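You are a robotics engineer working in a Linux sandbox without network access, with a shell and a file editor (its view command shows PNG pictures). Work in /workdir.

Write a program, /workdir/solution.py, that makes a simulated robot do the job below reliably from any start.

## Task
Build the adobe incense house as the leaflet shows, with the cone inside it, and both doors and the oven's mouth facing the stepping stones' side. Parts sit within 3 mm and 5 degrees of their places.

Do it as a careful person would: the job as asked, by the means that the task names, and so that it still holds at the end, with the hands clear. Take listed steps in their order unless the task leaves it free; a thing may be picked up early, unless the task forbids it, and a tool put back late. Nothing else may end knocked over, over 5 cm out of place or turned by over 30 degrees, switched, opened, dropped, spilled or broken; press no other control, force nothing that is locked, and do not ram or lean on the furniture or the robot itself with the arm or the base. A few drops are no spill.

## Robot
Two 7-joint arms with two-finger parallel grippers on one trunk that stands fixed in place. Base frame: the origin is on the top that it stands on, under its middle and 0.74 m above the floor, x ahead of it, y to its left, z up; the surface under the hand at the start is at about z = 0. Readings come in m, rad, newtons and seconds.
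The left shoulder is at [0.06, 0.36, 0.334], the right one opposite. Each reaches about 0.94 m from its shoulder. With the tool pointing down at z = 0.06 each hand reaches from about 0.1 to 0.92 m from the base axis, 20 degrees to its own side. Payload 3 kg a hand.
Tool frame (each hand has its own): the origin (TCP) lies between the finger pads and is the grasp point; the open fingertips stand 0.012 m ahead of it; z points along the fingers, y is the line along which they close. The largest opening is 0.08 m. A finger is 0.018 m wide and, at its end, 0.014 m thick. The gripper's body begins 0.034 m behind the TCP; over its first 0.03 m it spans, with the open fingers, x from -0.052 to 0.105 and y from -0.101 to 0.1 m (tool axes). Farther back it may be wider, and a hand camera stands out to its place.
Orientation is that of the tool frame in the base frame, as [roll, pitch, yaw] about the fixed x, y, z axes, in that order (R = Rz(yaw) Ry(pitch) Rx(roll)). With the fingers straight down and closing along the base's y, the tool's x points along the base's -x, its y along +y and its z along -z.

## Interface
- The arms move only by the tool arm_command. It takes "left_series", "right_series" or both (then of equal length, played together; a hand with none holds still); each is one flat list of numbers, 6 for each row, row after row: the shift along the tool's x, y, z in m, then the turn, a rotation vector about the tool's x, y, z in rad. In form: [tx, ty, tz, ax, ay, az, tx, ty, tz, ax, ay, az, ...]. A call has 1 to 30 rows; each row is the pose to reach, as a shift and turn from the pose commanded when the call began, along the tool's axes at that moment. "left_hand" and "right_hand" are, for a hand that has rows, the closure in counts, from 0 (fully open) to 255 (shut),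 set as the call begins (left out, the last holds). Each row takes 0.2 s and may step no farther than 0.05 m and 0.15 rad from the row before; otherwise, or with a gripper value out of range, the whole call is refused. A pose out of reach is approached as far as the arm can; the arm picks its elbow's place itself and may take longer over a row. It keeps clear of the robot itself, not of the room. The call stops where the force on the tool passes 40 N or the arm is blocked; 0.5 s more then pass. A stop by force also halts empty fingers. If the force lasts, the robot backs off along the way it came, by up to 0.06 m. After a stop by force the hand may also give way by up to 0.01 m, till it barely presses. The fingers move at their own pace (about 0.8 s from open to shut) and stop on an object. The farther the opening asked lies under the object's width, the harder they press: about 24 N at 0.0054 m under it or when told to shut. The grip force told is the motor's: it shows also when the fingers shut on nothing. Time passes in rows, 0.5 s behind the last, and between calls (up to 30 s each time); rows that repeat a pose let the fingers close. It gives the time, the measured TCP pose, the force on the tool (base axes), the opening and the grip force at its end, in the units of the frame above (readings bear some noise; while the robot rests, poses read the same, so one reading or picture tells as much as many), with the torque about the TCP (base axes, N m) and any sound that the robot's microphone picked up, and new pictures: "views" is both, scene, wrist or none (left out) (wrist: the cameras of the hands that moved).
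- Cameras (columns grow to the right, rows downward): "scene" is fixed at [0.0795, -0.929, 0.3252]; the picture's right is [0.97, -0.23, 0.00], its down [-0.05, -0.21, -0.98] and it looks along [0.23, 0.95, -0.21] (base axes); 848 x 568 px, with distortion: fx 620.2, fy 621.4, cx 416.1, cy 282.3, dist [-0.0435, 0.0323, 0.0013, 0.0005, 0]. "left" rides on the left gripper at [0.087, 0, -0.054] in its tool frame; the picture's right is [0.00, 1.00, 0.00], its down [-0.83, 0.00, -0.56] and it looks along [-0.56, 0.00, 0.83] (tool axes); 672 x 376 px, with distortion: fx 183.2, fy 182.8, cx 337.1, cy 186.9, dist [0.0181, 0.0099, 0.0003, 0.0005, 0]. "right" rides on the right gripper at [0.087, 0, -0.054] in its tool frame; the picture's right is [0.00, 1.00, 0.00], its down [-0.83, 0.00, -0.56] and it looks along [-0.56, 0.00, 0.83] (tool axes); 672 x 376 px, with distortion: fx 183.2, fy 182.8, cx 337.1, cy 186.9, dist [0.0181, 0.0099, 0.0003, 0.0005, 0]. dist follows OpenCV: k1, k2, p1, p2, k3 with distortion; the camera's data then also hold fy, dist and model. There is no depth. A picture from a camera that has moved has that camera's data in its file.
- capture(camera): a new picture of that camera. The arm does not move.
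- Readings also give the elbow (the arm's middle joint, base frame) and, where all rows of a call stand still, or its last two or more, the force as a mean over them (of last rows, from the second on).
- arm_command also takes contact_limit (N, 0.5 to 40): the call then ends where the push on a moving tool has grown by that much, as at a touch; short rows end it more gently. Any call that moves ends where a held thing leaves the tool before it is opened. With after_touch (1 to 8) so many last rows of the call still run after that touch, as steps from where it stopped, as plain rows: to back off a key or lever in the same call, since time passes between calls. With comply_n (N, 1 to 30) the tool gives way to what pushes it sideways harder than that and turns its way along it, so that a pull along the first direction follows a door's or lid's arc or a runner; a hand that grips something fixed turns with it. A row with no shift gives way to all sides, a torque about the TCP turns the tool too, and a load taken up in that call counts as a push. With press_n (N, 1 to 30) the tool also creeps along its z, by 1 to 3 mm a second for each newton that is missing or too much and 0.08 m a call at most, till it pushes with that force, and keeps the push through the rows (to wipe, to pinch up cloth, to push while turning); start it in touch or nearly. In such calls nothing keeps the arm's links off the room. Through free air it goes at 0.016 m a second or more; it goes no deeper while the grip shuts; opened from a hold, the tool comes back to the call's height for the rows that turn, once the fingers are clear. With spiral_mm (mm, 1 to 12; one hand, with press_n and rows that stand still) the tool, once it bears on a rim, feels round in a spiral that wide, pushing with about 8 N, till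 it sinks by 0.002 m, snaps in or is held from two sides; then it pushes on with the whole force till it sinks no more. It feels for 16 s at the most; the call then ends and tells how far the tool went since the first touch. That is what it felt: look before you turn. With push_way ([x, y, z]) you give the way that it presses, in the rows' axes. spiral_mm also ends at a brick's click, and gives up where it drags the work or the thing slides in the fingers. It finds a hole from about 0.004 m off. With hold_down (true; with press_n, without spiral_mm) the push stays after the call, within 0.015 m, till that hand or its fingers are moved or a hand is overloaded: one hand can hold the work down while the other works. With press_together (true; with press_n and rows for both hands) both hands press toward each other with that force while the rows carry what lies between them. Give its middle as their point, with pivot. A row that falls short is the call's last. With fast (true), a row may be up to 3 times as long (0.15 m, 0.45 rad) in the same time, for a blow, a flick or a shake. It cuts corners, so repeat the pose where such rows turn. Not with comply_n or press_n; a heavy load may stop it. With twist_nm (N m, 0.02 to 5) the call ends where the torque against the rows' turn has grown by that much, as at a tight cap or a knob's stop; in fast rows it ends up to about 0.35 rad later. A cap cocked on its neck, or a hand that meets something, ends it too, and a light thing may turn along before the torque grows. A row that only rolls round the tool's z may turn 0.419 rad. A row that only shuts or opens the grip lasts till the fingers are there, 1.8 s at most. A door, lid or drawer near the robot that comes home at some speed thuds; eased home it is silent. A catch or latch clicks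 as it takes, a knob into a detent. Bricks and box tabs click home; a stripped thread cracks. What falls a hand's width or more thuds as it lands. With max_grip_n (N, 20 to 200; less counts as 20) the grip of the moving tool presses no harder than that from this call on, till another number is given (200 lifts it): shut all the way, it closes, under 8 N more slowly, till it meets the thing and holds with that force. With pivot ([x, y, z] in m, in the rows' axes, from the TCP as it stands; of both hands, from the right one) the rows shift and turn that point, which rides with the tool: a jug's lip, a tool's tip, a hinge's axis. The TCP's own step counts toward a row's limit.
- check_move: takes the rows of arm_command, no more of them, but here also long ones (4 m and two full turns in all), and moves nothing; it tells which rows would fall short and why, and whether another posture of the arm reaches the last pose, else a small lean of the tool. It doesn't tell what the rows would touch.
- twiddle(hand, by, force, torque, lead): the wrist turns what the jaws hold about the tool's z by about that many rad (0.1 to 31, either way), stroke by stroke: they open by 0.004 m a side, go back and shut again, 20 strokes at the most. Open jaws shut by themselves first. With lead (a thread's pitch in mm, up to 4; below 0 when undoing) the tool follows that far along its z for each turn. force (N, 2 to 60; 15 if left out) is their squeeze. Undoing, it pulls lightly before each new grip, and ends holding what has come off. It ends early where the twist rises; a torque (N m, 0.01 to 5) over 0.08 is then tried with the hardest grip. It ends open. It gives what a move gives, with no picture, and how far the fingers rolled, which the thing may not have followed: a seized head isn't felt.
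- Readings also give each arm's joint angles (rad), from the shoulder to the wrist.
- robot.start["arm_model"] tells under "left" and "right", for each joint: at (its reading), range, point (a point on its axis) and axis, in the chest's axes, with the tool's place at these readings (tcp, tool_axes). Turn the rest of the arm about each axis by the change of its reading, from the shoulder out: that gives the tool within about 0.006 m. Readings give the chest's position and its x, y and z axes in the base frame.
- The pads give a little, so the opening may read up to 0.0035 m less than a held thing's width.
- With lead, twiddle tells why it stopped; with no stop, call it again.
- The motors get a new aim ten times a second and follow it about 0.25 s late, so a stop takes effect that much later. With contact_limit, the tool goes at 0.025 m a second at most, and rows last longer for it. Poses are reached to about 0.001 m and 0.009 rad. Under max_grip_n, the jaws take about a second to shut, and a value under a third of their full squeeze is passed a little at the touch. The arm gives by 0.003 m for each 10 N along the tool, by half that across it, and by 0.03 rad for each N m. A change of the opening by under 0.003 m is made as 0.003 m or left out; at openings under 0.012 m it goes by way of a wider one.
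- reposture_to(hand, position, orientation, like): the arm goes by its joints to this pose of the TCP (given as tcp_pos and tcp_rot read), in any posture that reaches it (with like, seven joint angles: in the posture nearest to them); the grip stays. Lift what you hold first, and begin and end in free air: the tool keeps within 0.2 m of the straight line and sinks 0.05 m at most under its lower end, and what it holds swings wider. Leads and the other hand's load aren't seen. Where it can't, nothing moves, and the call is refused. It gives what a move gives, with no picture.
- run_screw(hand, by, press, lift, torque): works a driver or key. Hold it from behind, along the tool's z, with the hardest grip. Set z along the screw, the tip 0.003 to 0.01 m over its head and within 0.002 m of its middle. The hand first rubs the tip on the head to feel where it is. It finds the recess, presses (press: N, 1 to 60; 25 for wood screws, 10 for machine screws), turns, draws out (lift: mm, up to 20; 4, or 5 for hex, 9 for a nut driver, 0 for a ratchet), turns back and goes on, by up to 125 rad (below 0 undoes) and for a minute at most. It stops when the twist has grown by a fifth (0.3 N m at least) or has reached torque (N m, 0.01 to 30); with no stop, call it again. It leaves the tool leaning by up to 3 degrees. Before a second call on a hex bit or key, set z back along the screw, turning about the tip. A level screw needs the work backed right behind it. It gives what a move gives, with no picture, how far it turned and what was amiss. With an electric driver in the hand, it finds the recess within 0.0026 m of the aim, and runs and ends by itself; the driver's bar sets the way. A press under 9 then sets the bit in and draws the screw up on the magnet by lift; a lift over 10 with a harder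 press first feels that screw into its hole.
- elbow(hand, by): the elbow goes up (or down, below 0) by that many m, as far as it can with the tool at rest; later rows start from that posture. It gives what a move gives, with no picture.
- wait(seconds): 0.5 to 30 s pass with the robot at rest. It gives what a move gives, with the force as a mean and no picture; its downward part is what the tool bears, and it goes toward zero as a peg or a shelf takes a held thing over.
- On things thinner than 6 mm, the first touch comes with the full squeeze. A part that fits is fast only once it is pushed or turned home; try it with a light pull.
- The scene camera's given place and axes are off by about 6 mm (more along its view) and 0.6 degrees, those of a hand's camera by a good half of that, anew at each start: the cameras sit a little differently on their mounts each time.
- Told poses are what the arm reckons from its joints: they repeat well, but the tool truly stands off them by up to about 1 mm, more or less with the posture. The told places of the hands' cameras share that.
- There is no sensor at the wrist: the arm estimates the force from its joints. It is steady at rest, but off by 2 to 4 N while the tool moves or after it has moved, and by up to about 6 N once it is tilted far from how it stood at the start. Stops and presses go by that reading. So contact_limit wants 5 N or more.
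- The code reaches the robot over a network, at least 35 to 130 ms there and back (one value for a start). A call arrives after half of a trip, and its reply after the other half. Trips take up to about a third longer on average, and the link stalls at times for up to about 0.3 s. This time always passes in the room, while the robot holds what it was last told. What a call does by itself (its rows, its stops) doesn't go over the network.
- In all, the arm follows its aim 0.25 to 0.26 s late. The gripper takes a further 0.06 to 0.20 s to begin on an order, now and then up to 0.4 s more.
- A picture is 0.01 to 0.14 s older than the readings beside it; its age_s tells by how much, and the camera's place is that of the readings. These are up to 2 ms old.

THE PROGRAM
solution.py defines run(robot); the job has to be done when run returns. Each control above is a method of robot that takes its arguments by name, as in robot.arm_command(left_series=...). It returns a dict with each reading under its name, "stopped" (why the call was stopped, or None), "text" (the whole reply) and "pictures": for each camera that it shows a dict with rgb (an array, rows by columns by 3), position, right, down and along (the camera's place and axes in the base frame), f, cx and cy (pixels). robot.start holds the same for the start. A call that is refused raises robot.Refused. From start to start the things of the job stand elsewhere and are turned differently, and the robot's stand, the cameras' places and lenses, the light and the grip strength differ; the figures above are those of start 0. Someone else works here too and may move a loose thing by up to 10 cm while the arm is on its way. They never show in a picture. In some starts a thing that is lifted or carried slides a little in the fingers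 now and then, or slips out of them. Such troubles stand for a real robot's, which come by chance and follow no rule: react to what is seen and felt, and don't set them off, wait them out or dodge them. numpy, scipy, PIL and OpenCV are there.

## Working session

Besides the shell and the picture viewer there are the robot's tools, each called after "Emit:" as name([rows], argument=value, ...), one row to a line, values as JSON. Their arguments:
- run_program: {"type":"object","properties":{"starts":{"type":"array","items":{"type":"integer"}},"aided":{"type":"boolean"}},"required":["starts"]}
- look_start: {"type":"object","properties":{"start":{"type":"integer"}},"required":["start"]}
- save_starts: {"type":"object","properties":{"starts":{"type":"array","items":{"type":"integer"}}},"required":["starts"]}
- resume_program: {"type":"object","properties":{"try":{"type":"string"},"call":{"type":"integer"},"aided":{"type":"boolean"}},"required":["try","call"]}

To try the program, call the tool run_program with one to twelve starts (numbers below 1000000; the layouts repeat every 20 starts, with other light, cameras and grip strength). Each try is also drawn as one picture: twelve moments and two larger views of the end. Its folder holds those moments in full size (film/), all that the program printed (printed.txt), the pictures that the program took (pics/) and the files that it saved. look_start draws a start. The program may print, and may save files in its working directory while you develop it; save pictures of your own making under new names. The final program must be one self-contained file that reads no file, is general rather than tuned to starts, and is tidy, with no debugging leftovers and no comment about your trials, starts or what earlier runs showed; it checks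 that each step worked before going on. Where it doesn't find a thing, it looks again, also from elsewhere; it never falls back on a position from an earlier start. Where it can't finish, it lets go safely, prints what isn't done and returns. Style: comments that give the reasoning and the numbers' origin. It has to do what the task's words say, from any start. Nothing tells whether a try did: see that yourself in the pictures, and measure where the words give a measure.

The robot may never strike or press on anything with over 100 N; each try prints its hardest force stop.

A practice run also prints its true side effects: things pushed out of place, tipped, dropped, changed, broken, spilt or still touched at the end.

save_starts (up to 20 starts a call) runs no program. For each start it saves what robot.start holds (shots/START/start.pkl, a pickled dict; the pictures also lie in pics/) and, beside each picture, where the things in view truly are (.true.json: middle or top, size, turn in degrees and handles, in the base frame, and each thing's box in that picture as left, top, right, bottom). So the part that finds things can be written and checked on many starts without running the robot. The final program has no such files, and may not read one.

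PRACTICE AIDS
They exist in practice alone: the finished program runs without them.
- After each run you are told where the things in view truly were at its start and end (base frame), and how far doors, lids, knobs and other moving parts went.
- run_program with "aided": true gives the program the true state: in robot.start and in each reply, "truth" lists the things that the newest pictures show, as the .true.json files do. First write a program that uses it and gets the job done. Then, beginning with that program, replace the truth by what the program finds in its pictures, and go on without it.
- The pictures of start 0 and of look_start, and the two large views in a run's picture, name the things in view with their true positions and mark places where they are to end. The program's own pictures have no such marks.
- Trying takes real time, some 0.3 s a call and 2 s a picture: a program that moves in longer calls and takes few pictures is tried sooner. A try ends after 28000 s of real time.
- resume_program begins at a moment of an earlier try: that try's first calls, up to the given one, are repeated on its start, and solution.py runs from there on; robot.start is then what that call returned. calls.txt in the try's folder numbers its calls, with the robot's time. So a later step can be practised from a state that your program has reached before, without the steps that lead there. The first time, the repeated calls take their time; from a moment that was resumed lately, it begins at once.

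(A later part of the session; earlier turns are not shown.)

```bash
cd /workdir; cat src/g_plan.py
```

```text
# ----------------------------------------------------------------------------
# Planning: grasps, clearances and routes
# ----------------------------------------------------------------------------

def in_corridor(at, farthest):
    """The stance, moved out from the arms' feet and the mast, and back to `farthest` from the leaflets."""
    nearest = 0.35 - 0.18 * min(((abs(at[1]) - 0.36) / 0.3) ** 2, 1)
    return stance(np.clip(at[0], nearest, farthest), *at[1:])


class Obstacles:
    """Fixed things, the robot's own body and the table, to measure clearances against."""

    def __init__(self, things):
        self.solids = [(apply(thing.at, piece.points), piece.planes @ inverse(thing.at))
                       for thing in things + KEEP_OUT for piece in thing.shape.pieces]
        self.low = np.array([points.min(0) for points, _ in self.solids])
        self.high = np.array([points.max(0) for points, _ in self.solids])

    def gap(self, things, least=20 * MM, table=True):
        """The least clearance of some things, up to `least`. Face planes give a safe lower bound."""
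        for thing in things:
            for piece in thing.shape.pieces:
                points = apply(thing.at, piece.points)
                if table:
                    least = min(least, points[:, 2].min())
                apart = np.maximum(self.low - points.max(0), points.min(0) - self.high).max(1)
                for number in np.nonzero(apart < least)[0]:
                    other_points, other_planes = self.solids[number]
                    planes = piece.planes @ inverse(thing.at)
                    least = min(least, max(apart[number],
                                           ((points @ other_planes[:, :3].T).min(0) + other_planes[:, 3]).max(),
                                           ((other_points @ planes[:, :3].T).min(0) + planes[:, 3]).max()))
        return least

    def hand_gap(self, at, opening, load=None):
        """The clearance of a whole hand, and of its load (a thing in the tool's frame)."""
        tool = tool_at(at)
        carried = [load.moved(tool @ load.at)] if load else []
        return self.gap(hand_things(tool, opening) + [Thing("hand", FITTINGS, tool)] + carried)

    def crowding(self, at, opening, along_fingers=False, part=None, finger_margin=1 * MM):
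        """The cost of coming down to a stance: 0 with room to spare, infinite with none.

        The fingers may touch the part, the rest of the hand may not."""
        finger_gap, hand_gap = 4 * MM, 16 * MM
        for rise in (0, 0.012, 0.03, 0.055, 0.085):
            tool = tool_at(raised(at, at[2] + rise, along_fingers))
            palm, *fingers = hand_things(tool, opening)
            rest = [palm, Thing("hand", FITTINGS, tool)]
            finger_gap, hand_gap = self.gap(fingers, finger_gap), self.gap(rest, hand_gap)
            if part and not rise:
                hand_gap = Obstacles([part]).gap(rest, hand_gap)
            if finger_gap < finger_margin or hand_gap < 4 * MM:
                return np.inf
        return (4 * MM - finger_gap) / (1.5 * MM) + (16 * MM - hand_gap) / (4 * MM)

    def routes(self, start, end, opening, load=None):
        """Clear ways up, across and down again, lowest first."""
        needed = max(0.8 * min(self.hand_gap(at, opening, load) for at in (start, end)), 3 * MM)
        # At 0.18 m a carried wall clears the house; at 0.34 m it clears the leaflets.
        for height, farthest, slanting in itertools.product((0.18, 0.25, 0.34), (1.0, 0.36), (True, False)):
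            first, last = raised(start, height), raised(end, height)
            way = [in_corridor(at, farthest) for at in [first] + steps_along(first, [last], 0.15, 1.2)]
            if slanting and np.allclose([way[0], way[-1]], [first, last]):
                continue
            if not slanting:
                way = [first] + way + [last]
            checked = steps_along(start, way + [end], 0.02, 0.15) if slanting else steps_along(first, way, 0.02, 0.15)
            if all(self.hand_gap(at, opening, load) > needed for at in checked):
                way = [start] + way + [end]
                yield [at for before, at in zip(way, way[1:]) if not np.allclose(before, at)] or [end]


OPEN_TABLE = Obstacles([])


class Grasp:
    """The tool's pose in a part's frame, the width held, and the openings before and after."""

    def __init__(self, tool, width, wide, loose, cost, along_fingers, exact=False, turning=False):
        self.tool, self.cost = tool, cost
        self.width, self.wide, self.loose = width * MM, wide * MM, loose * MM
        self.along_fingers = along_fingers  # The way that the hand comes and goes; otherwise straight down and up.
        self.exact = exact  # It keeps the part well enough in place to set it into a seat.
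        self.turning = turning  # It serves to turn a fallen part over.

    def hover(self, at):
        """The stance for a first look: fingertips above every loose part, and well above this stance."""
        return raised(at, max(0.11, at[2] + 0.045), self.along_fingers)

    def lifted_clear(self, at, load):
        """The stance in which the lift ends. A fallen part goes straight up, out of whatever it lies among."""
        if self.turning:
            return at + (0.085 - load.moved(tool_at(at) @ load.at).points[:, 2].min()).clip(0.03) * RISE
        return self.hover(at)


def upright_grasp(kind, x, floor, heading, pitch, width, spare, cost):
    # The finger's end is 12 mm ahead of the tool's origin and reaches 9.3 mm to each side.
    tip = 12 * np.array([abs(np.sin(pitch)), np.cos(pitch)]) + 9.3 * np.array([np.cos(pitch), abs(np.sin(pitch))])
    # At a beam's end the fingers reach no farther in than upright ones would. Laid far over, they reach just
    # past the part's middle, which keeps the hand off what it leans away from; a round part may creep out then.
    laid_over = not -40 * DEG < pitch < 28 * DEG
    reach = 9.3 if abs(x) > 40 else 6.5 if laid_over else tip[0]
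    back = np.sign(pitch) * (tip[0] - reach)
    tool = tool_at(stance((x - back * np.cos(heading)) * MM, -back * np.sin(heading) * MM, (floor + tip[1]) * MM, heading, pitch))
    # Between two beams there is room only for the least step that the jaws can make.
    return Grasp(tool, width, width + 2 * spare, width + (3.3 if spare < 6 else 6), cost,
                 abs(pitch) > 20 * DEG and "wall" not in kind, exact=not (laid_over and kind in SEEM_ROUND))


ANY_WAY, TWO_WAYS, CROSSWAYS = range(0, 360, 15), (0, 180), (90, 270)
# A pad may lie right across the oven's mouth, but not on one edge of it.
OVEN_WAYS = [angle for angle in ANY_WAY if angle % 180 not in (15, 165)]
WALL_HOLDS = [(0, 37, TWO_WAYS, 10, 6, 0), (0, 52, TWO_WAYS, 10, 6, 3)]
# Where to hold each part: x, height of the fingertips, headings, width, the spare room for each finger on the
# way down (mm, degrees), and a cost. The free holds keep the fingertips a millimetre or more above the rim of
# the part's seat; the dear ones are for getting a part out of a tight spot.
HOLDS = {
    "holder": [(0, 8.5, ANY_WAY, 32.2, 10, 0), (0, 3.5, ANY_WAY, 32.2, 5, 4)],
    "cone": [(0, 10, ANY_WAY, 14.6, 10, 0), (0, 4, ANY_WAY, 14.6, 5, 4)],
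    "door wall": WALL_HOLDS,
    "plain wall": WALL_HOLDS,
    "short wall": WALL_HOLDS + [(0, 45, CROSSWAYS, 54, 5, 4)],
    # Beside a short wall there is no room for a finger, but the beams' ends stand out of the house.
    # A beam that points away from the camera is mostly hidden by the fingers.
    "beam": [(0, 2.5, TWO_WAYS, 10, 5, 0), (49, 1, [0], 10, 5, 0), (-49, 1, [180], 10, 5, 0),
             (49, 1, [180], 10, 5, 2), (-49, 1, [0], 10, 5, 2)],
    "roof": [(BLOCK_AT[0], 10.5, range(0, 360, 90), 18, 8, 0), (0, 1.5, TWO_WAYS, 54, 6, 4)],
    "room": [(0, 12.5, CROSSWAYS, 42, 10, 0), (0, 21.5, TWO_WAYS, 36, 10, 0), (0, 21.5, CROSSWAYS, 42, 5, 2)],
    "chimney": [(0, 7, ANY_WAY, 22.2, 10, 0), (0, 18, ANY_WAY, 21.4, 5, 3)],
    "oven": [(0, 9.5, OVEN_WAYS, 41.8, 10, 0), (0, 16, OVEN_WAYS, 41.8, 5, 3)],
    "cactus": [(0, 42, TWO_WAYS, 13, 10, 0), (0, 60, range(0, 360, 30), 13, 6, 5)],
}
# The steepest pitches are for parts close to an arm's foot. Negative ones tip the camera up, out of the way.
GRASPS = {kind: [upright_grasp(kind, x, floor, heading * DEG, pitch * DEG, width, spare, cost)
                 for x, floor, headings, width, spare, cost in holds
                 for heading in headings for pitch in (0, -12, 12, -18, 18, -24, 24, 30, -36, 36, -45, -53)]
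          for kind, holds in HOLDS.items()}

RADIAL = list(circle(0, 0, 0, 1, 24)[:-1])
LONG_WALL_PINCHES = [([Z], 60.7, (-46, 46), 0, 36.4), ([Z], 66.7, (-13, 13), 0, 33.4),
                     ([Y], 10, (-46, -13, 13, 46), 0, (16, 36, 57))]
# Where a fallen part can be pinched: closing lines, width, and the x, y and z of points between the pads (mm).
PINCHES = {
    "holder": [(RADIAL[:12], 32.2, 0, 0, (5, 8, 11)), ([Z], 15.8, (-12, 12), 0, 8)],
    "cone": [(RADIAL[:12], 14.6, 0, 0, (7, 11, 14.5))],
    "door wall": LONG_WALL_PINCHES,
    "plain wall": LONG_WALL_PINCHES,
    "short wall": [([X], 54, 0, 0, (16, 36, 57)), ([Z], 66.7, 0, 0, 33.4), ([Y], 10, (-17, 0, 17), 0, (16, 36, 57))],
    "beam": [([Y, Z], 10, (-45, -25, 0, 25, 45), 0, 5)],
    "roof": [([Y], 54, (-37, 0, 37), 0, 3.3), ([Z], 6.6, (-38, 5, 38), (-20, 20), 3.3), ([X, Y], 18, -18, 0, 15)],
    "room": [([X], 42, 0, (-9, 0, 9), (8, 16, 24)), ([Y], 36, (-12, 0, 12), 0, (8, 16, 24)),
             ([Z], 32.5, (-14, 14), (-10, 10), 16.3)],
    "chimney": [(RADIAL[:12], 22.2, 0, 0, (7, 12, 17))],
    "oven": [(RADIAL[:12], 41.8, 0, 0, (8, 13, 17))],
    "cactus": [([X], 33, 0, 0, 46), ([Y], 13, 0, 0, (42, 58)), (RADIAL[:12], 25.8, 0, 0, 12), (RADIAL[3:10], 13, 0, 0, 62)],
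}
# Where such a point may lie on the pad (the tool's x and z in mm), and a cost: near its corner it may work loose.
PAD_SPOTS = [(0, 3, 0), (0, 8, 0.5), (5, 7.5, 1.5), (-5, 7.5, 1.5), (6.5, 9.3, 3), (-6.5, 9.3, 3)]
LONG_WALL_RESTS = [([Z], 0, 0), ([X, -X], 1, 0), ([Y, -Y], 2, 20)]
# How a part can rest: which of its axes may point up, how many quarter turns that is from upright, and
# the tilt (degrees) from which it settles so, at about 60 % of its tipping angle. The roof cannot stand
# on edge, so it is leaned over and let down.
RESTS = {
    "holder": [([Z], 0, 36), (RADIAL, 1, 14), ([-Z], 2, 36)],
    "cone": [([Z], 0, 20), (RADIAL, 1, 20)],
    "door wall": LONG_WALL_RESTS,
    "plain wall": LONG_WALL_RESTS,
    "short wall": [([Z], 0, 0), ([X, -X], 1, 0), ([Y, -Y], 1, 20)],
    "beam": [([Y, -Y, Z, -Z], 0, 10)],
    "roof": [([Z], 0, 75), ([-Z], 2, 20)],
    "room": [([Z], 0, 26), ([X, -X, Y, -Y], 1, 22), ([-Z], 2, 26)],
    "chimney": [([Z], 0, 24), (RADIAL, 1, 26), ([-Z], 2, 22)],
    "oven": [([Z], 0, 30), (RADIAL, 1, 10)],
    "cactus": [([Z], 0, 16), ([Y, -Y], 1, 20)],
}


def releases(part, hold, opening):
    """The two best (cost, pose over the origin) in which a part can be let go on a table, with the tool at `hold`."""
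    found = []
    for ups, turns_left, slack in RESTS[part.name]:
        for down in -np.array(ups) @ hold[:3, :3]:
            resting = np.arctan2(down[0], down[2])
            for share in (0, 0.5, 0.75, 1) if slack else [0]:
                pitch = np.sign(resting) * max(abs(resting) - share * slack * DEG, 0)
                if abs(down[1]) < 0.1 and abs(pitch) < 60 * DEG:
                    load = part.moved(tool_at(stance(0, 0, 0, 0, pitch)) @ inverse(hold))
                    at = stance(0.5, 0, -load.points[:, 2].min(), 0, pitch)
                    cost = 30 * turns_left + 3 * share + OPEN_TABLE.crowding(at, opening, True, finger_margin=0.5 * MM) / 2
                    found.append((cost, pose((*-load.centre[:2], at[2])) @ load.at))
    return sorted((option for option in found if option[0] < np.inf), key=lambda option: option[0])[:2]


def turning_grasps(part):
    """Grasps for a part that lies anyhow, with the hand swung about each closing line that is level enough."""
    for lines, width, *places in PINCHES[part.name]:
        lines = np.array(lines) @ part.at[:3, :3].T
        lines = lines[np.abs(lines[:, 2]) < min(np.abs(lines[:, 2]).min() + 0.1, 0.8)]
        points = apply(part.at, np.array(list(itertools.product(*map(np.atleast_1d, places)))) * MM)
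        for line, swing in itertools.product(np.vstack([lines, -lines]), (0, -15, 15, -27, 27, -36, 36, -45, 45, -50, -55)):
            tool = tool_at(stance(0, 0, 0, np.arctan2(-line[0], line[1]), 0, np.arcsin(line[2]))) @ pose(turn=Y * swing * DEG)
            for point, (x, z, cost) in itertools.product(points, PAD_SPOTS):
                tool[:3, 3] = point - tool[:3, :3] @ (x * MM, 0, z * MM)
                # Far from its middle a part hangs heavily on the pads' friction.
                yield Grasp(inverse(part.at) @ tool, width, min(width + 14, 80), min(width + 12, 80),
                            cost + np.linalg.norm(point - part.centre) / (30 * MM), True, turning=True)


def pick_options(arms, part, obstacles):
    """(cost, arm, grasp, stance) for each way to take the part where it stands."""
    options = []
    for grasp in GRASPS[part.name] if part.upright else turning_grasps(part):
        stances = [(arm, arm.stance_for(part.at @ grasp.tool)) for arm in arms]
        strains = [max(arm.strain(at), arm.strain(grasp.hover(at))) for arm, at in stances]
        if min(strains) < np.inf:
            cost = grasp.cost + obstacles.crowding(stances[0][1], grasp.wide, grasp.along_fingers, part)
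            if grasp.turning and cost < np.inf:
                cost += min((release[0] for release in releases(part, grasp.tool, grasp.loose)), default=np.inf)
            options += [(cost + strain, arm, grasp, at) for strain, (arm, at) in zip(strains, stances)]
    return [option for option in options if option[0] < np.inf]


class Placing:
    """The costs of setting a part down at any of some goals, each given as (own cost, pose)."""

    def __init__(self, goals, obstacles):
        self.goals, self.obstacles, self.known = goals, obstacles, {}

    def options(self, arm, part, grasp, hold):
        """(cost, the part's pose, stance) for an arm whose tool is at `hold` in the part's frame."""
        attitudes = releases(part, hold, grasp.loose) if grasp.turning else [(0, np.eye(4))]
        for (own_cost, goal), (release_cost, attitude) in itertools.product(self.goals, attitudes):
            tool = goal @ attitude @ hold
            # For a round part many holds and goals come to the same tool pose.
            key = arm.hand, grasp.loose, (tool.round(4) + 0.0).tobytes()
                at = arm.stance_for(tool)
                cost = max(arm.strain(at), arm.strain(raised(at, at[2] + 0.06, grasp.turning)))
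                if cost < np.inf:
                    # Opening fingers may just brush a neighbouring beam, which has play in its notches.
                    cost += self.obstacles.crowding(at, grasp.loose, grasp.turning, finger_margin=-0.9 * MM)
                self.known[key] = cost, at
            cost, at = self.known[key]
            if cost < np.inf:
                yield own_cost + release_cost + cost, goal @ attitude, at


class Attempts:
    """Options by rising cost. One that proves out of reach makes those with like stances dearer."""

    def __init__(self, costs, limit):
        self.costs, self.limit = np.array(costs, float), limit

    def __iter__(self):
        for _ in range(self.limit):
            if np.isfinite(self.costs).any():
                self.last = self.costs.argmin()
                self.costs[self.last] = np.inf
                yield self.last

    def shun(self, arms, stances, hopeless=True):
        share = np.array([arm is arms[self.last] for arm in arms]) * likeness(np.array(stances), stances[self.last])
        self.costs += np.where(hopeless & (share > 0.9999), np.inf, 2 * share)


def plan_transfer(arms, parts, goals, world, exact=False):
    """The part, arm, grasp and route to it, such that the arm can then also set it on one of the goals."""
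    placing = Placing(goals, Obstacles(world.apart_from(parts if len(parts) == 1 else [])))
    obstacles = {part: Obstacles(world.apart_from([part])) for part in parts}
    picks = [(*option, part) for part in parts for option in pick_options(arms, part, obstacles[part]) if option[2].exact >= exact]
    # Where there are many goals, one of the cheapest holds will suit one of them.
    options = [(cost + more + abs(place[3] - pick[3]) / np.pi, part, arm, grasp, pick, place)
               for cost, arm, grasp, pick, part in sorted(picks, key=lambda option: option[0])[:6000 // max(len(goals), 1)]
               for more, _, place in placing.options(arm, part, grasp, grasp.tool)]
    if not options:
        return None
    costs, _, users, _, picks, places = zip(*options)
    attempts, approaches = Attempts(costs, 70), {}
    for number in attempts:
        cost, part, arm, grasp, pick, place = options[number]
        load, lift = part.moved(inverse(grasp.tool)), pick + part.lift * RISE
        top = grasp.lifted_clear(lift, load)
        if (part, arm, grasp) not in approaches:
            way = next(obstacles[part].routes(arm.stance, grasp.hover(pick), grasp.wide), None)
            leaving = [load.moved(tool_at(at) @ load.at) for at in steps_along(lift, [top], 8 * MM, 1)]
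            # A fallen part may rub along what it has been leaning on.
            clear = way and obstacles[part].gap(leaving) > (-3 if grasp.turning else 1) * MM
            approaches[part, arm, grasp] = way if clear and arm.can_follow(way + [pick, lift, top]) else None
        way = approaches[part, arm, grasp]
        if not way:
            attempts.shun(users, picks)
            continue
        onward = next(obstacles[part].routes(top, over_place(load, place, world), grasp.width, load), None)
        if onward and arm.can_follow(way + onward + [place]):
            print("  plan", part.name, arm.hand, f"cost {cost:.1f}", show(pick), show(place), len(way), len(onward), f"{onward[-2][2]:.2f}")  # DEV
            return part, arm, grasp, way
        attempts.shun(users, places, hopeless=False)
    return None


def over_place(load, place, world):
    """The stance for a first look at a place: with the load above the whole house, which may have been moved."""
    foot = load.moved(tool_at(place) @ load.at).points[:, 2].min()
    top = max(item.points[:, 2].max() for item in world.group(world.plinth))
    return place + max(top - foot + 12 * MM, 45 * MM) * RISE


def plan_look(arms, point, side, eyes, floor, world, hiding=()):
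    """An arm and its route to a view of a point from one side (a base-frame angle), or None.

    The camera may stand at any of the eyes (degrees off that side, distance, height), with the tool above the floor."""
    obstacles = Obstacles(world.apart_from([]))
    hiding = list(hiding) + BODY + [thing for thing in world.apart_from([]) if thing.name == "leaflet"]
    options = []
    for arm, (off, distance, height), pitch in itertools.product(arms, eyes, (0, 20, -20)):
        angle = side + off * DEG
        eye = np.r_[point[:2] + distance * np.array([np.cos(angle), np.sin(angle)]), height]
        tool = tool_at(stance(0, 0, 0, angle + np.pi, pitch * DEG))
        tool[:3, 3] = eye - (tool @ arm.mount.told)[:3, 3]
        at = arm.stance_for(tool)
        cost = max(arm.strain(at), arm.strain(raised(at, 0.11))) + abs(off) / 15 + np.hypot(distance, height) / 0.02
        if cost < np.inf and at[2] > floor and cast(hiding, eye, unit(point - eye)[None])[0][0] > np.linalg.norm(point - eye):
            options.append((cost + 2 * obstacles.crowding(at, FULL_OPENING, finger_margin=3.9 * MM), arm, at))
    attempts = Attempts([option[0] for option in options], 15)
    for number in attempts:
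        cost, arm, at = options[number]
        way = next(obstacles.routes(arm.stance, raised(at, 0.11), FULL_OPENING), None)
        if way and arm.can_follow(way + [at]):
            print("  look plan", arm.hand, f"cost {cost:.1f}", show(at))  # DEV
            return arm, way + [at]
        attempts.shun(*list(zip(*options))[1:])
    return None
```

```bash
cd /workdir; cat src/h_world.py
```

```text
# ----------------------------------------------------------------------------
# What is on the table, and where each part belongs
# ----------------------------------------------------------------------------

WORK_AREA = (0.0, 0.62, -0.56, 0.55)
FREE_LIFT = 12 * MM
# Parts whose outline fits at several headings, though only one of them is right.
LOOK_ALIKE_WAYS = {"door wall": 2, "roof": 2, "room": 4, "oven": 24, "cactus": 2}
# The things to find, large ones first, and what lies in the slots of each (kind, x, y, z in mm).
INVENTORY = [("leaflet", []), ("leaflet", []), ("plinth", []),
             ("rack", [("door wall", 0, -44, 9), ("plain wall", 0, 0, 9), ("short wall", -36, 44, 9), ("short wall", 36, 44, 9)]),
             ("board", [("beam", 0, y, 14) for y in (-38, 0, 38)]),
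             ("barrel", []), ("roof", []), ("room", []), ("cactus", []), ("oven", []), ("holder", []), ("chimney", []), ("cone", [])]
# A leaflet is found by its lower edge: paper on one side, table on the other.
LEAFLET_FOOT = Shape([block((-24, 24), (-235, 235), (0, 4), "table"), block((0, 25), (-210, 210), (0, 4), "cream")])
# Beyond the work area stand other kits, which are not looked at, with their leaflets at the back.
UNSURVEYED = [Thing("unsurveyed", Shape([block((0, 900), ys, (0, 120), ""), block((450, 900), ys, (0, 265), "")]), np.eye(4))
              for ys in ((-900, -590), (590, 900))]


class Seat:
    """A place in the house: the pose in the plinth's frame, and how deep the part sinks in there.

    Guides are the parts that bound it along the plinth's x and y. They have play of their own,
    so the seat goes with them."""

    def __init__(self, name, kind, at, z, depth, turn=0, guides=((), ())):
        self.name, self.kind, self.depth, self.guides = name, kind, depth * MM, guides
        self.at = flat_pose(at[0] * MM, at[1] * MM, turn * DEG, z * MM)
        ways = 24 if kind in ROUND else 1 if kind in LOOK_ALIKE_WAYS else 2
        self.turns = [flat_pose(0, 0, 2 * np.pi * way / ways) for way in range(ways)]


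def in_house(x, y):
    return HOUSE_AT[0] + x, HOUSE_AT[1] + y


LONG_WALLS, SHORT_WALLS = ("door wall", "plain wall"), ("left wall", "right wall")
# The leaflet's steps, in its order. In the 14 mm plinth the slots are 6 mm deep, the round recesses 7 mm.
SEATS = [
    Seat("incense holder", "holder", HOUSE_AT, 7, 7),
    Seat("incense cone", "cone", HOUSE_AT, 15, 8, guides=(["incense holder"],) * 2),
    Seat("door wall", "door wall", in_house(0, -33), 8, 6),
    Seat("plain wall", "plain wall", in_house(0, 33), 8, 6),
    Seat("left wall", "short wall", in_house(-51, 0), 8, 66.7, 90, ((), LONG_WALLS)),
    Seat("right wall", "short wall", in_house(51, 0), 8, 66.7, 90, ((), LONG_WALLS)),
    Seat("left beam", "beam", in_house(-26, 0), 54, 20.7, 90, (LONG_WALLS, ())),
    Seat("right beam", "beam", in_house(26, 0), 54, 20.7, 90, (LONG_WALLS, ())),
    Seat("middle beam", "beam", in_house(0, 0), 54, 20.7, 90, (LONG_WALLS, ())),
    Seat("flat roof", "roof", HOUSE_AT, 64, 10.7, guides=(SHORT_WALLS, LONG_WALLS)),
    Seat("upper room", "room", in_house(*BLOCK_AT), 70.4, 14.2, guides=(["flat roof"],) * 2),
    Seat("chimney pot", "chimney", in_house(*SPIGOT_AT), 70.4, 9.3, guides=(["flat roof"],) * 2),
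    # The oven before the cactus, which would be in the hand's way.
    Seat("dome oven", "oven", OVEN_AT, 7, 7),
    Seat("cactus", "cactus", CACTUS_AT, 7, 7),
]


class Item(Thing):
    """A thing of the job, and what is known of it."""

    def __init__(self, kind, at, base=None):
        super().__init__(kind, SHAPES[kind], at)
        self.base = base  # The item that it stands on and moves with.
        self.level = at[2, 3]  # The height of what it stands on.
        self.found = False
        self.in_doubt = False  # It may have left its place or fallen over, and needs a close look.
        self.lift = FREE_LIFT  # How far it has to go straight up before it is free.
        self.views = []  # The views that show it where it is now.
        self.heading_known = kind not in LOOK_ALIKE_WAYS

    @property
    def upright(self):
        return tilt_of(self.at) < 6 * DEG


def at_rest(part, bases):
    """A fitted pose without its noise: square to the table if it nearly is, and on what it nearly touches.

    A beam's roll and a round part's spin cannot be seen, and are set level."""
    axes, middle = part.at[:3, :3], part.shape.centre
    if part.name == "beam":
        axes = axes @ pose(turn=X * np.arctan2(-axes[2, 1], axes[2, 2]))[:3, :3]
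    elif part.name in ROUND + ("oven",) and abs(axes[2, 2]) < 0.99:
        axes = axes @ flat_pose(0, 0, np.arctan2(-axes[2, 0], axes[2, 1]))[:3, :3]
    up = axes @ axes[2].round()
    if np.linalg.norm(up - Z) < 2.5 * DEG:
        axes = pose(turn=np.cross(up, Z))[:3, :3] @ axes
    at = pose(part.centre, Rotation.from_matrix(axes).as_rotvec()) @ pose(-middle)
    points = part.moved(at).points
    gap = np.min(points[:, 2] - top_heights(bases, points))
    return lifted(at, -gap) if abs(gap) < 2 * MM else at


def levelled(group):
    """Copies of a base and of what it carries, standing square on the table."""
    at = group[0].at
    change = flat_pose(*at[:2, 3], yaw_of(at)) @ inverse(at) if group[0].name not in HOLDS else np.eye(4)
    return [item.moved(change @ item.at) for item in group]


class World:
    def __init__(self):
        self.items, self.seated = [], {}
        self.views, self.overviews = [], []  # Of the latest survey.
        self.chance = np.random.default_rng(0)
        for kind, riders in INVENTORY:
            # Until it is found, a thing is as likely to be anywhere round the middle of the work area.
            base = Item(kind, flat_pose(np.mean(WORK_AREA[:2]), 0))
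            self.items += [base] + [Item(name, base.at @ pose(np.array(at) * MM), base) for name, *at in riders]
        self.parts = [item for item in self.items if item.name in HOLDS]
        self.plinth = next(item for item in self.items if item.name == "plinth")

    def apart_from(self, things):
        return [item for item in self.items if item.found and item not in things] + UNSURVEYED

    def occluders(self, things):
        return [thing for thing in self.apart_from(things) if thing not in UNSURVEYED]

    def group(self, base):
        return [base] + [item for item in self.items if item.base is base]

    def loose(self, kind):
        """The parts of a kind that are yet to be placed; one that sits badly in the house comes before all others."""
        parts = [item for item in self.items if item.name == kind and item.found and item not in self.seated.values()]
        return [part for part in parts if part.base is self.plinth] or parts

    def strays(self, kind):
        """Parts that have fallen over, or lie on the plinth out of their turn; the topmost first."""
        return sorted((part for part in self.parts if part.found and part not in self.seated.values()
                       and (not part.upright or part.base is self.plinth and part.name != kind)), key=lambda part: -part.centre[2])

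    def all_found(self):
        return all(item.found for item in self.parts + [self.plinth])

    def open_seats(self):
        return [seat for seat in SEATS if seat.name not in self.seated]

    def goal(self, seat):
        """Where the seat is now, in the base frame."""
        at = seat.at.copy()
        for axis, guides in enumerate(seat.guides):
            shifts = [(inverse(self.plinth.at) @ self.seated[other.name].at - other.at)[axis, 3]
                      for other in SEATS if other.name in guides and other.name in self.seated]
            at[axis, 3] += np.mean(shifts) if shifts else 0
        return self.plinth.at @ at

    def guides(self, seat):
        return [part for name, part in self.seated.items() if any(name in names for names in seat.guides)]

    def goals(self, seat):
        return [(0, self.goal(seat) @ turn) for turn in seat.turns]

    def is_bare(self, views, part, point):
        """Whether the views show nothing but table where the part would stand, and round it."""
        radius = part.shape.radius / MM + 12
        patch = Thing("patch", Shape([turned([(radius, 0), (radius, 0.5)], "shaded table", sides=12)]), flat_pose(*point[:2]))
        area, share = colour_match(views, [patch], self.apart_from([])).get("shaded table", (0, 0))
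        return area > 100 and share > 0.8

    def free_spots(self, part):
        """Goals (cost, pose) on open table; turned as in the house, the part is easiest to take on from there."""
        obstacles = Obstacles(self.apart_from([]))
        radius = part.shape.radius / MM
        probe = Shape([turned([(radius, 0), (radius, 10)], "", sides=12)])
        ranked = []
        for x, y in itertools.product(np.arange(0.2, 0.45, 0.02), np.arange(-0.32, 0.46, 0.02)):
            room = obstacles.gap([Thing("probe", probe, flat_pose(x, y))], 70 * MM, table=False)
            if room > 25 * MM:
                ranked.append(((70 * MM - room) / (20 * MM) + np.hypot(x - 0.32, y / 2) / 0.08, x, y))
        spots = []
        for cost, x, y in sorted(ranked):
            if len(spots) < 7 and all(np.hypot(x - a, y - b) > 0.07 for _, a, b in spots):
                spots += [(cost, x, y)] * int(self.is_bare(self.views, part, (x, y)))
        yaw = yaw_of(self.plinth.at)
        # A little chance keeps a part from going to and fro between two spots, neither of which serves.
        return [(cost + abs(turn) / 45 * (part.upright and part.name in LOOK_ALIKE_WAYS) + self.chance.uniform(0, 2),
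                 flat_pose(x, y, yaw + turn * DEG)) for cost, x, y in spots for turn in range(-180, 180, 30)]

    def misfit(self, seat, part):
        """How far a part is off its seat, as a share of the 3 mm and 5 degrees that are allowed."""
        offs = [inverse(self.plinth.at @ seat.at @ turn) @ part.at for turn in seat.turns]
        centre = part.shape.centre
        off = min(offs, key=lambda matrix: abs(yaw_of(matrix)))
        angle = tilt_of(off) if part.name in ROUND else Rotation.from_matrix(off[:3, :3]).magnitude()
        return max(np.linalg.norm(apply(off, centre) - centre) / (3 * MM), angle / (5 * DEG))

    def update(self, views, held=None):
        """Check all that is known against a survey's views, and search them for the rest."""
        self.views, self.overviews = views, [Overview(view) for view in views]
        self.plinth.in_doubt = False
        groups = [self.group(item) for item in self.items if item.base is None and item is not held]
        moved = [group for group in groups if group[0].found and not self.still_there(views, group)]
        for group in moved:
            print("  not where it was:", group[0].name)  # DEV
            group[0].in_doubt = group[0].name in HOLDS
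            for item in group:
                item.found = False
        for group in groups:
            if not group[0].found:
                self.search(group)
        for group in moved:
            # A base that is found nowhere else has lost some of what it carried, or lies under it.
            for item in group:
                item.found |= group[0].name not in HOLDS
        for part in self.items:
            if part.found and part.base and not self.shown(views, part):
                print("  has left its base:", part.name)  # DEV
                part.in_doubt = True

    def still_there(self, views, group):
        trial, others = levelled(group), self.apart_from(group)
        showing = nearest_views(views, trial, others, 5)
        if not showing or group[0].name == "leaflet":
            return True
        if settle(showing, trial, others) < 0.62:
            return False
        for item, fitted in zip(group, trial):
            item.at = fitted.at
        return True

    def shown(self, views, part):
        """Whether the views leave the part's pose unrefuted. Chance edges bear out up to half of an outline."""
        others = self.apart_from([part])
        seen, support = borne_out(nearest_views(views, [part], others, 5), part, others)
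        print(f"     shown {part.name} {seen:.0f} {support:.2f}")  # DEV
        return seen < 50 or support > 0.6

    def search(self, group):
        base = group[0]
        level = flat_pose(*base.at[:2, 3], yaw_of(base.at)) if len(group) > 1 else base.at
        template = [item.moved(inverse(level) @ item.at) for item in group]
        others = self.occluders(group)
        if base.name == "leaflet":
            # A leaflet is only to be kept clear of, so a poorer fit will do.
            needed = 0.45
            trial, support = locate(self.overviews, template, others, (0.35, 0.62, -0.9, 0.4), np.arange(-15, 16, 3) * DEG,
                                    [Thing("leaflet", LEAFLET_FOOT, np.eye(4))])
        else:
            needed = 0.66
            turns = [0] if base.name in ROUND + ("oven",) else np.arange(0, 360, 10) * DEG
            trial, support = locate(self.overviews, template, others, WORK_AREA, turns)
        print("  search", base.name, f"{support:.2f}", show(trial[0].at) if trial else None)  # DEV
        if support < needed:
            return
        for item, fitted in zip(group, trial):
            item.at, item.found, item.views = fitted.at, True, list(self.views)
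            item.heading_known = item.name not in LOOK_ALIKE_WAYS or item in self.seated.values()
        base.level, base.lift = 0.0, FREE_LIFT

    def likely_places(self):
        """Where a close look is due: at each part in doubt, then wherever a lost one may lie."""
        yield from (part.centre * (1, 1, 0) for part in self.parts if part.found and part.in_doubt)
        for part in self.parts:
            if not part.found:
                yield from colour_spots(self.overviews, part, self.occluders([]))
                yield part.centre * (1, 1, 0)

    def release(self, part):
        """The part is no longer on its base, nor in a seat."""
        part.base = None
        self.seated = {name: other for name, other in self.seated.items() if other is not part}

    def lose(self, part):
        self.release(part)
        part.found, part.in_doubt = False, True

    def identify(self, views, point, held):
        """Sort out what lies round a point, from close views of it."""
        def away(thing):
            return np.linalg.norm((thing.centre - point)[:2])

        for base in self.items:
            if base.found and base.name not in HOLDS and away(base) < 0.2:
                self.still_there(views, self.group(base))
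        for part in self.parts:
            if part.found and part is not held and away(part) < 0.15:
                if (part.in_doubt and away(part) < 0.06) or not self.shown(views, part):
                    self.confirm(views, part)
        overviews = [Overview(view) for view in views]
        while lost := {part.name: part for part in sorted(self.parts, key=away, reverse=True) if not part.found}:
            # The clearest is taken first, and then counts as hiding part of the others.
            results = [(*recognise(overviews, part, self.occluders([]), point), part) for part in lost.values()]
            print("  identify", show(pose(point)), *[f"| {p.name} {e:.0f} {s:.2f} {show(t.at) if t else ''}" for e, s, t, p in results])  # DEV
            evidence, support, trial, part = max(results, key=lambda result: result[0] * (result[1] > 0.7))
            if support <= 0.7 or evidence < 25:
                break
            part.heading_known = part.name not in LOOK_ALIKE_WAYS
            self.register(views, part, trial)
            # Seen from one side only, a pose is not to be trusted yet.
            part.in_doubt = away(part) > 0.06

    def confirm(self, views, part):
        """Keep a part that is still on its base, if perhaps nudged; any other has to be recognised anew."""
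        trial, base = part.moved(part.at), part.base
        fit(views, [freedom := Freedom([trial], pose(part.centre), [2 * MM] * 3, [3 * DEG] * 3)], self.apart_from([part]))
        print(f"  confirm {part.name} {freedom.seen:.0f} {freedom.support:.2f}", show(trial.at @ inverse(part.at)))  # DEV
        self.lose(part)
        if base and freedom.support > 0.7:
            self.register(views, part, trial)

    def register(self, views, part, trial):
        """Take a part as lying like the trial, on the base that is under it, and in a seat if it sits there."""
        bases = [item for item in self.items if item.found and item.name in ("plinth", "rack", "board")]
        part.at = at = at_rest(trial, bases)
        part.level, part.lift, part.views = at[2, 3], FREE_LIFT, list(views)
        part.found, part.in_doubt = True, False
        part.base = next((base for base in bases if top_heights([base], part.centre[None])[0] > 0), None)
        if part.upright and not part.heading_known:
            part.heading_known = self.judge_heading(part) and part.name != "oven"
        for seat in self.open_seats():
            if seat.kind == part.name and np.linalg.norm((self.goal(seat) - at)[:3, 3]) < 15 * MM:
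                part.lift = seat.depth + 5 * MM
                if part.heading_known and self.misfit(seat, part) < 0.85:
                    self.seated[seat.name] = part
        print("  registered", part.name, show(part.at), part.base and part.base.name, part in self.seated.values())  # DEV

    def judge_heading(self, part):
        """Turn the part to the heading that its views bear out; tells whether they leave no doubt."""
        others = self.apart_from([part])
        views = nearest_views(part.views, [part], others, 6)
        margin = heading_margin(views, part, others, LOOK_ALIKE_WAYS[part.name])
        settle(views, [part], others)
        print("  heading", part.name, f"{margin:.0f}", show(part.at))  # DEV
        # Wrong headings lead by up to 5, from noise alone.
        return margin > 14

    def measure(self, views, part, with_heading=True):
        """Fit a resting part to close views."""
        before = part.at
        part.at = lifted(before, part.level - before[2, 3])
        freedom = refit(views, [part], self.apart_from([part]), pose(part.centre),
                        (5 * MM, 5 * MM, 0.7 * MM), (0, 0, 8 * DEG * with_heading))
        record("measure " + part.name, views[-1], self, [freedom])  # DEV
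        # The newest view counts by itself too: the part may have been moved since the others were taken.
        seen, support = borne_out(views[-1:], part, self.apart_from([part]))
        print(f"       newest {seen:.0f} {support:.2f}")  # DEV
        if freedom.support < 0.6 or (seen > 25 and support < 0.5):
            part.at, part.in_doubt = before, True
            raise Trouble(f"the {part.name} is not where it was seen")

    def measure_house(self, view, without=()):
        """Fit the plinth and all on it to a view. A slight tilt takes up what is left of the camera's error."""
        house = [item for item in self.group(self.plinth) if item not in without]
        trial = levelled(house)
        whole = refit([view], trial, self.apart_from(house), trial[0].at, (3 * MM, 3 * MM, 1 * MM), np.array([0.3, 0.3, 2]) * DEG)
        if whole.support < 0.6:
            record("house", view, self, [whole])  # DEV
            self.plinth.in_doubt = True
            raise Trouble("the plinth is not where it was seen")
        for item, fitted in zip(house, trial):
            item.at = fitted.at
        record("house", view, self, [whole])  # DEV
        self.check_house(view, without)

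    def check_house(self, view, without=()):
        """Make sure that the plinth and each large part on it are where they are taken to be."""
        for item in self.group(self.plinth):
            outline = visible_outline(view, item, self.apart_from([item]))
            # Chance edges bear out up to half of an outline; a true one has over 80 %.
            if item not in without and len(outline[0]) > 100 and np.mean(measure_edges(view, item, outline, 2.5)[2] > 0) < 0.6:
                item.in_doubt = True
                raise Trouble(f"the {item.name} is no longer in its place")

    def measure_guides(self, view, seat):
        guides = self.guides(seat)
        if guides:
            freedoms = [Freedom([guide], guide.at, (0.4 * MM, 0.4 * MM, 0), (0, 0, 0.4 * DEG)) for guide in guides]
            fit([view], freedoms, self.apart_from(guides), (2.5, 2))
            record("guides", None, self, freedoms)  # DEV

    def wall_spread(self, view):
        """How far out the top of each long wall leans from the house's middle."""
        walls = [self.seated[name] for name in LONG_WALLS]
        trials = [wall.moved(wall.at) for wall in walls]
        for wall, trial in zip(walls, trials):
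            refit([view], [trial], self.apart_from([wall]), wall.at @ pose((0, 0, 6 * MM)), (0, 0, 0), (3 * DEG, 0, 0))
        tops = [apply(inverse(self.plinth.at) @ trial.at, (0, 0, 66 * MM)) for trial in trials]
        return np.abs(np.array(tops)[:, 1] - HOUSE_AT[1] * MM)

    def check_surroundings(self, view, part):
        """Someone may have moved a neighbour, perhaps into the hand's way."""
        for base in self.items:
            if base.found and base.base is None and base is not part and base.name not in ("leaflet", "barrel"):
                group = self.group(base)
                area, share = max(colour_match([view], group, self.apart_from(group)).values(), default=(0, 1))
                if area > 150 and share < 0.6: print(f"     neighbour {base.name} {area:.0f} {share:.2f}")  # DEV
                if area > 150 and share < 0.15 and np.linalg.norm(base.centre - view.eye) < 0.35:
                    raise Trouble(f"the {base.name} is not where it was seen")
```

```bash
cd /workdir; sed -n 1,300p src/i_job.py
```

```text
# ----------------------------------------------------------------------------
# The job
# ----------------------------------------------------------------------------

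# Stances (x, y, z, heading, pitch; m and degrees) from which the left hand's camera covers its half of
# the work area, mirrored for the right. The second round sees it from other sides.
SURVEYS = [[(0.42, 0.47, 0.27, 0, -15), (0.45, 0.28, 0.27, 0, -25), (0.45, 0.09, 0.27, 0, -25),
            (0.27, 0.06, 0.2, 0, -30), (0.29, 0.2, 0.2, -20, -30), (0.36, 0.33, 0.2, -80, -10)],
           [(0.38, 0.42, 0.22, 40, -15), (0.36, 0.22, 0.22, 60, -15), (0.36, 0.02, 0.2, -30, -25),
            (0.3, 0.0, 0.2, -160, -5), (0.34, 0.2, 0.2, -140, -5), (0.38, 0.4, 0.22, -120, -5)]]
# A hand camera's mount is off by some millimetres and about half a degree.
MOUNT_SPREAD = np.r_[[5 * MM] * 3, [0.5 * DEG] * 3]
# Tries at a seat: twice where it is seen, then a play's width aside (mm along and across the hand's heading).
NUDGES = [(0, 0), (0, 0), (-0.8, 0), (0.8, 0), (0, 0.8), (0, -0.8), (-1.6, 0), (1.6, 0)]
# Places for a camera (degrees off the side wanted, distance, height): near and low for a part's front,
# higher where it is not known what lies about.
FRONT_EYES = [(off, *place) for off in (0, -20, 20, -40, 40, -60, 60)
              for place in ((0.09, 0.085), (0.1, 0.11), (0.12, 0.14), (0.13, 0.18))]
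ROUND_EYES = [(off, *place) for off in (0, -20, 20) for place in ((0.11, 0.15), (0.07, 0.185), (0.11, 0.185), (0.16, 0.21))]


class Load:
    """A part in a hand.

    Its pose there is known best from where it stood. The hand's camera cannot tell distance
    to better than a millimetre, so its pictures serve only to follow a change."""

    def __init__(self, part, arm, grasp, at, view, others):
        self.part, self.arm, self.grasp = part, arm, grasp
        self.at = self.seen = at  # In the tool's frame: where it is, and where pictures make it seem to be.
        self.in_sight = True  # The latest picture bore that out.
        # It swivels about the middle of what the pads cover.
        pad = np.mgrid[-9:10, :1, -6:11].reshape(3, -1).T * MM
        covered = part.shape.distance(apply(inverse(at), pad + (0, grasp.width / 2 - 1.5 * MM, 0))) < 0
        self.pinch = pose(pad[covered].mean(0) if covered.any() else (0, 0, 0))
        self.seen, self.first_support = self.fitted(view, others, (1 * MM, 0.3 * MM, 1 * MM), 0.5 * DEG)
        print("     held", f"{self.first_support:.2f}", show(self.seen @ inverse(self.at)))  # DEV
        if self.first_support < 0.5:
            raise Trouble(f"the {part.name} does not lie in the hand as it should")

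    def stance_for(self, goal):
        return stance_of(goal @ inverse(self.at), self.arm.stance[3])

    def fitted(self, view, others, shifts, spin, drop=0.0, swivel=0.0):
        """The pose in the tool's frame that fits the view, from a start that much lower and turned, and its support.

        It may shift ahead, between the pads and downward, and spin between them."""
        frame = view.tool @ self.pinch @ pose(turn=Y * stance_of(view.tool, 0)[4])
        trial = self.part.moved(frame @ pose(Z * drop, Y * swivel) @ inverse(frame) @ view.tool @ self.seen)
        fit([view], [freedom := Freedom([trial], frame @ pose(Z * drop), shifts, Y * spin)], others)
        return inverse(view.tool) @ trial.at, freedom.support

    def track(self, view, others):
        """Follow the part if it has swivelled or slid; gives the change, in the tool's frame.

        Against another background an outline seems to move by up to a pixel, and some of it fades. So a
        change has to be clearly better borne out, and a mixed one is tried only where no simple one will do."""
        seen, support = self.seen, borne_out([view], self.part.moved(view.tool @ self.seen), others)[1]
        tried = [support]  # DEV
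        drops, swivels = np.array([0, 5, 10, 16]) * MM, np.array([0, -15, 15]) * DEG
        simple = [(Z * 3 * MM, 0, drop, 0) for drop in drops] + [((0, 0, 0), 6 * DEG, 0, swivel) for swivel in swivels]
        mixed = [((2 * MM, 0.3 * MM, 3 * MM), 6 * DEG, *start) for start in itertools.product(drops, swivels)]
        for share, motions in ((0.85, simple), (0.7, mixed)):
            if support < share * self.first_support:
                trial, own = max((self.fitted(view, others, *motion) for motion in motions), key=lambda result: result[1])
                tried.append(own)  # DEV
                if own > support + 0.15:
                    seen, support = trial, own
        change = seen @ inverse(self.seen)
        print(f"     track #{view.number} {support:.2f}", *[f"{x:.2f}" for x in tried[:5]], "" if seen is self.seen else "MOVED " + show(change))  # DEV
        self.in_sight = support > 0.5
        if self.in_sight:
            self.at, self.seen = change @ self.at, seen
        self.part.at = view.tool @ self.at
        return change


class Builder:
    def __init__(self, robot):
        self.arms = [Arm(robot, hand) for hand in SIDE]
        self.world = World()
        self.load = None
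        self.along_fingers = False  # How the hand that is down has to come back up.
        self.refits = dict.fromkeys(SEATS, 0)  # How often a part was found to sit badly.

    # ---- Getting an overview

    def park_at_start(self):
        """Up and away from the leaflets, then aside; the arm that is already farther aside goes first."""
        for arm in sorted(self.arms, key=lambda arm: -arm.side * arm.stance[1]):
            up = raised(arm.stance, arm.home[2])
            arm.go(up, stance(0.45, *up[1:]), arm.home)
            arm.settle_home()

    def load_of(self, arm):
        return self.load if self.load and self.load.arm is arm else None

    def find_way(self, arm, end, onward=()):
        """A route that is clear of all things and that the arm can follow, and go on from; or None."""
        load = self.load_of(arm)
        obstacles = Obstacles(self.world.apart_from([load.part] if load else []))
        routes = obstacles.routes(arm.stance, end, arm.opening, load and load.part.moved(load.at))
        return next((way for way in itertools.islice(routes, 4) if arm.can_follow(way + list(onward))), None)

    def go_home(self, arm):
        way = self.find_way(arm, arm.home)
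        if not way:
            # From above the leaflets the joints can take their own way.
            way = [raised(arm.stance, 0.14), in_corridor(raised(arm.stance, 0.2), 0.36)]
            way.append(raised(way[-1], arm.home[2]))
        arm.go(*way)
        arm.settle_home()

    def sweep(self, arm, stops):
        views = []
        for x, y, z, heading, pitch in stops:
            arm.go(stance(x, y * arm.side, z, heading * arm.side * DEG, pitch * DEG))
            views.append(arm.look())
        return views

    def calibrate(self, arm, views):
        """Find the plinth, and by three close views of it the camera's true mount; gives those views."""
        _, rough = propose([Overview(view) for view in views], [make("plinth", np.eye(4))], [],
                           WORK_AREA, np.arange(0, 360, 6) * DEG, 1)[0]

        def solve(some_views, at):
            freedom = Freedom([make("plinth", at)], at, (15 * MM, 15 * MM, 0.15 * MM), (0.15 * DEG, 0.15 * DEG, 6 * DEG))
            fit(some_views, [freedom], reaches=(12, 8, 6, 4, 3, 2, 2), mount_spread=MOUNT_SPREAD)
            return freedom.support, freedom.things[0].at, arm.mount.error

        guesses = []
        for at in (rough, rough @ flat_pose(0, 0, np.pi)):
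            arm.mount.error = np.eye(4)
            guesses.append(solve(nearest_views(views, [make("plinth", at)], [], 4) or views, at))
        support, at, arm.mount.error = max(guesses, key=lambda guess: guess[0])
        if support < 0.75:
            return None
        # Over the plinth's middle the hand is clear of all else, if the plinth is well away from the leaflets.
        x, y = np.clip(at[0, 3], 0.19, 0.32), at[1, 3] * arm.side
        arm.go(stance(x, at[1, 3], 0.18, 40 * DEG * arm.side))
        close = self.sweep(arm, [(x, y, 0.1, heading, 0) for heading in (40, -50, -140)])
        arm.go(raised(arm.stance, 0.2))
        support = solve(close, at)[0]
        print("  calibrated", arm.hand, f"{support:.2f}", show(arm.mount.error))  # DEV
        return close if support > 0.85 else None

    def first_survey(self):
        views = []
        for arm in self.arms:
            for attempt in range(4):
                own = self.sweep(arm, SURVEYS[attempt // 2])
                close = self.calibrate(arm, own)
                arm.go(stance(0.42, 0.3 * arm.side, 0.3), arm.home)
                arm.settle_home()
                if close:
                    views += own + close
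                    break
            else:
                raise Trouble("the plinth was not found")
        self.world.update(views)

    def survey(self):
        """Look over the whole table again, from a second side too if something is missing; tells whether all is found."""
        for stops in SURVEYS:
            views = []
            for arm in self.arms:
                if not self.load_of(arm):
                    views += self.sweep(arm, stops)
                    self.go_home(arm)
            self.world.update(views, self.load and self.load.part)
            self.find_strays()
            if self.world.all_found():
                return True
        return False

    def look_round(self, point, eyes=ROUND_EYES, floor=0.127):
        """Views of a place from up to six sides. The floor keeps the fingertips above a long wall that stands on end."""
        views, sides = [], list(np.arange(6) * 60 * DEG)
        for arm in sorted(self.arms, key=lambda arm: -arm.side * point[1]):
            if len(views) < 4 and not self.load_of(arm):
                arm.grip(FULL_OPENING)
                facing = arm.easiest_heading(point) + np.pi
                for side in sorted(sides, key=lambda side: arm.side * wrap(side - facing)):
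                    plan = plan_look([arm], point, side, eyes, floor, self.world)
                    if plan:
                        arm.go(*plan[1])
                        views.append(arm.look())
                        sides.remove(side)
                self.go_home(arm)
        return views

    def find_strays(self):
        """Look closely wherever a part is in doubt, or a missing one may lie."""
        visited = []
        for _ in range(6):
            place = next((place for place in self.world.likely_places()
                          if all(np.linalg.norm((place - other)[:2]) > 0.05 for other in visited)), None)
            if place is None:
                return
            visited.append(place)
            self.world.identify(self.look_round(place), place, self.load and self.load.part)

    def learn_heading(self, part):
        """Look at the part from the side where its front should be, till that is certain; tells whether it is."""
        # The oven's mouth is its only mark, and has to be seen from close by to be measured.
        sure = part.heading_known or (self.world.judge_heading(part) and part.name != "oven")
        sides = []
        while not sure:
            front = yaw_of(part.at) - np.pi / 2
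            untried = [side for side in front + np.array([0, 120, -120, 60, -60, 180]) * DEG
                       if all(abs(wrap(side - other)) > 35 * DEG for other in sides)]
            if not untried:
                return False
            sides.append(untried[0])
            plan = plan_look(self.arms, part.centre, untried[0], FRONT_EYES, 0, self.world, self.world.apart_from([part]))
            if plan:
                arm, way = plan
                arm.grip(FULL_OPENING)
                arm.go(*way[:-1])
                view = arm.look()
                self.world.measure([view], part, False)
                self.world.check_surroundings(view, part)
                if arm.feel(way[-1], 5 * MM):
                    raise Trouble(f"the hand met something beside the {part.name}")
                part.views.append(arm.look())
                self.world.measure(part.views[-1:], part, False)
                sure = self.world.judge_heading(part)
                if sure and part.name == "oven":
                    toward_eye = apply(inverse(part.at), part.views[-1].eye)
                    sure = abs(np.arctan2(toward_eye[0], -toward_eye[1])) < 65 * DEG
                    self.world.measure(part.views[-1:], part)
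                arm.go(way[-2])
                self.go_home(arm)
        part.heading_known = True
        return True

    # ---- Taking a part

    def blockers(self, part):
        """What to take away so that a hand can get at a part: loose things, nearest first, then the house from its top."""
        def holds_without(gone):
            return len(pick_options(self.arms, part, Obstacles(world.apart_from([part] + gone))))

        def away(other):
            return np.linalg.norm(other.centre - part.centre)

        world = self.world
        built = [world.seated[seat.name] for seat in SEATS if seat.name in world.seated]
        near = [other for other in world.parts if other.found and other not in built and 0 < away(other) < 0.2]
        holds = holds_without([])
        yield from (other for other in sorted(near, key=away) if holds_without([other]) > holds)
        if built and holds_without(built) > 3 * holds:
            yield built[-1]

    def take_to_set_aside(self, parts):
        """Take one of these parts, or else what hems one in; tells whether it could."""
        for part in itertools.chain(parts, *map(self.blockers, parts)):
            plan = plan_transfer(self.arms, [part], self.world.free_spots(part), self.world)
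            if plan:
                self.take(*plan)
                return True
        return False

    def fetch(self, seat):
        """Take a part; tells whether it is the seat's, in a hold that serves there. Any other has to be set aside.

        Parts that have fallen are stood up before all else."""
        world = self.world
        if not world.plinth.found:
            raise Trouble("the plinth was not found")
        if self.take_to_set_aside(world.strays(seat.kind)):
            return False
        if not world.loose(seat.kind):
            raise Trouble(f"the {seat.kind} was not found")
        parts = [part for part in world.loose(seat.kind) if part.upright]
        plan = parts and all(map(self.learn_heading, parts)) and plan_transfer(self.arms, parts, world.goals(seat), world, True)
        if plan:
            self.take(*plan)
        elif not self.take_to_set_aside(parts):
            raise Trouble(f"no arm can take the {seat.kind} where it is")
        return bool(plan)

    def side_views(self, arm, part):
        """A view from about a quarter turn aside, where there is room: it tells the distance that a first view cannot."""
        here, obstacles = arm.stance, Obstacles(self.world.apart_from([]))
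        options = [stance(*part.centre[:2], here[2], here[3] + turn * DEG, pitch * DEG)
                   for turn in (80, -80, 55, -55) for pitch in (0, -15)]
        for at in sorted(options, key=lambda at: arm.strain(at) - abs(at[3] - here[3]) / (10 * DEG)):
            if (arm.strain(at) < np.inf and arm.can_follow([at, here])
                    and all(obstacles.hand_gap(step, arm.opening) > 12 * MM for step in steps_along(here, [at], 0.02, 0.15))):
                arm.go(at)
                view = arm.look()
                arm.go(here)
                return [view]
        return []

    def take(self, part, arm, grasp, way):
        def target():
```

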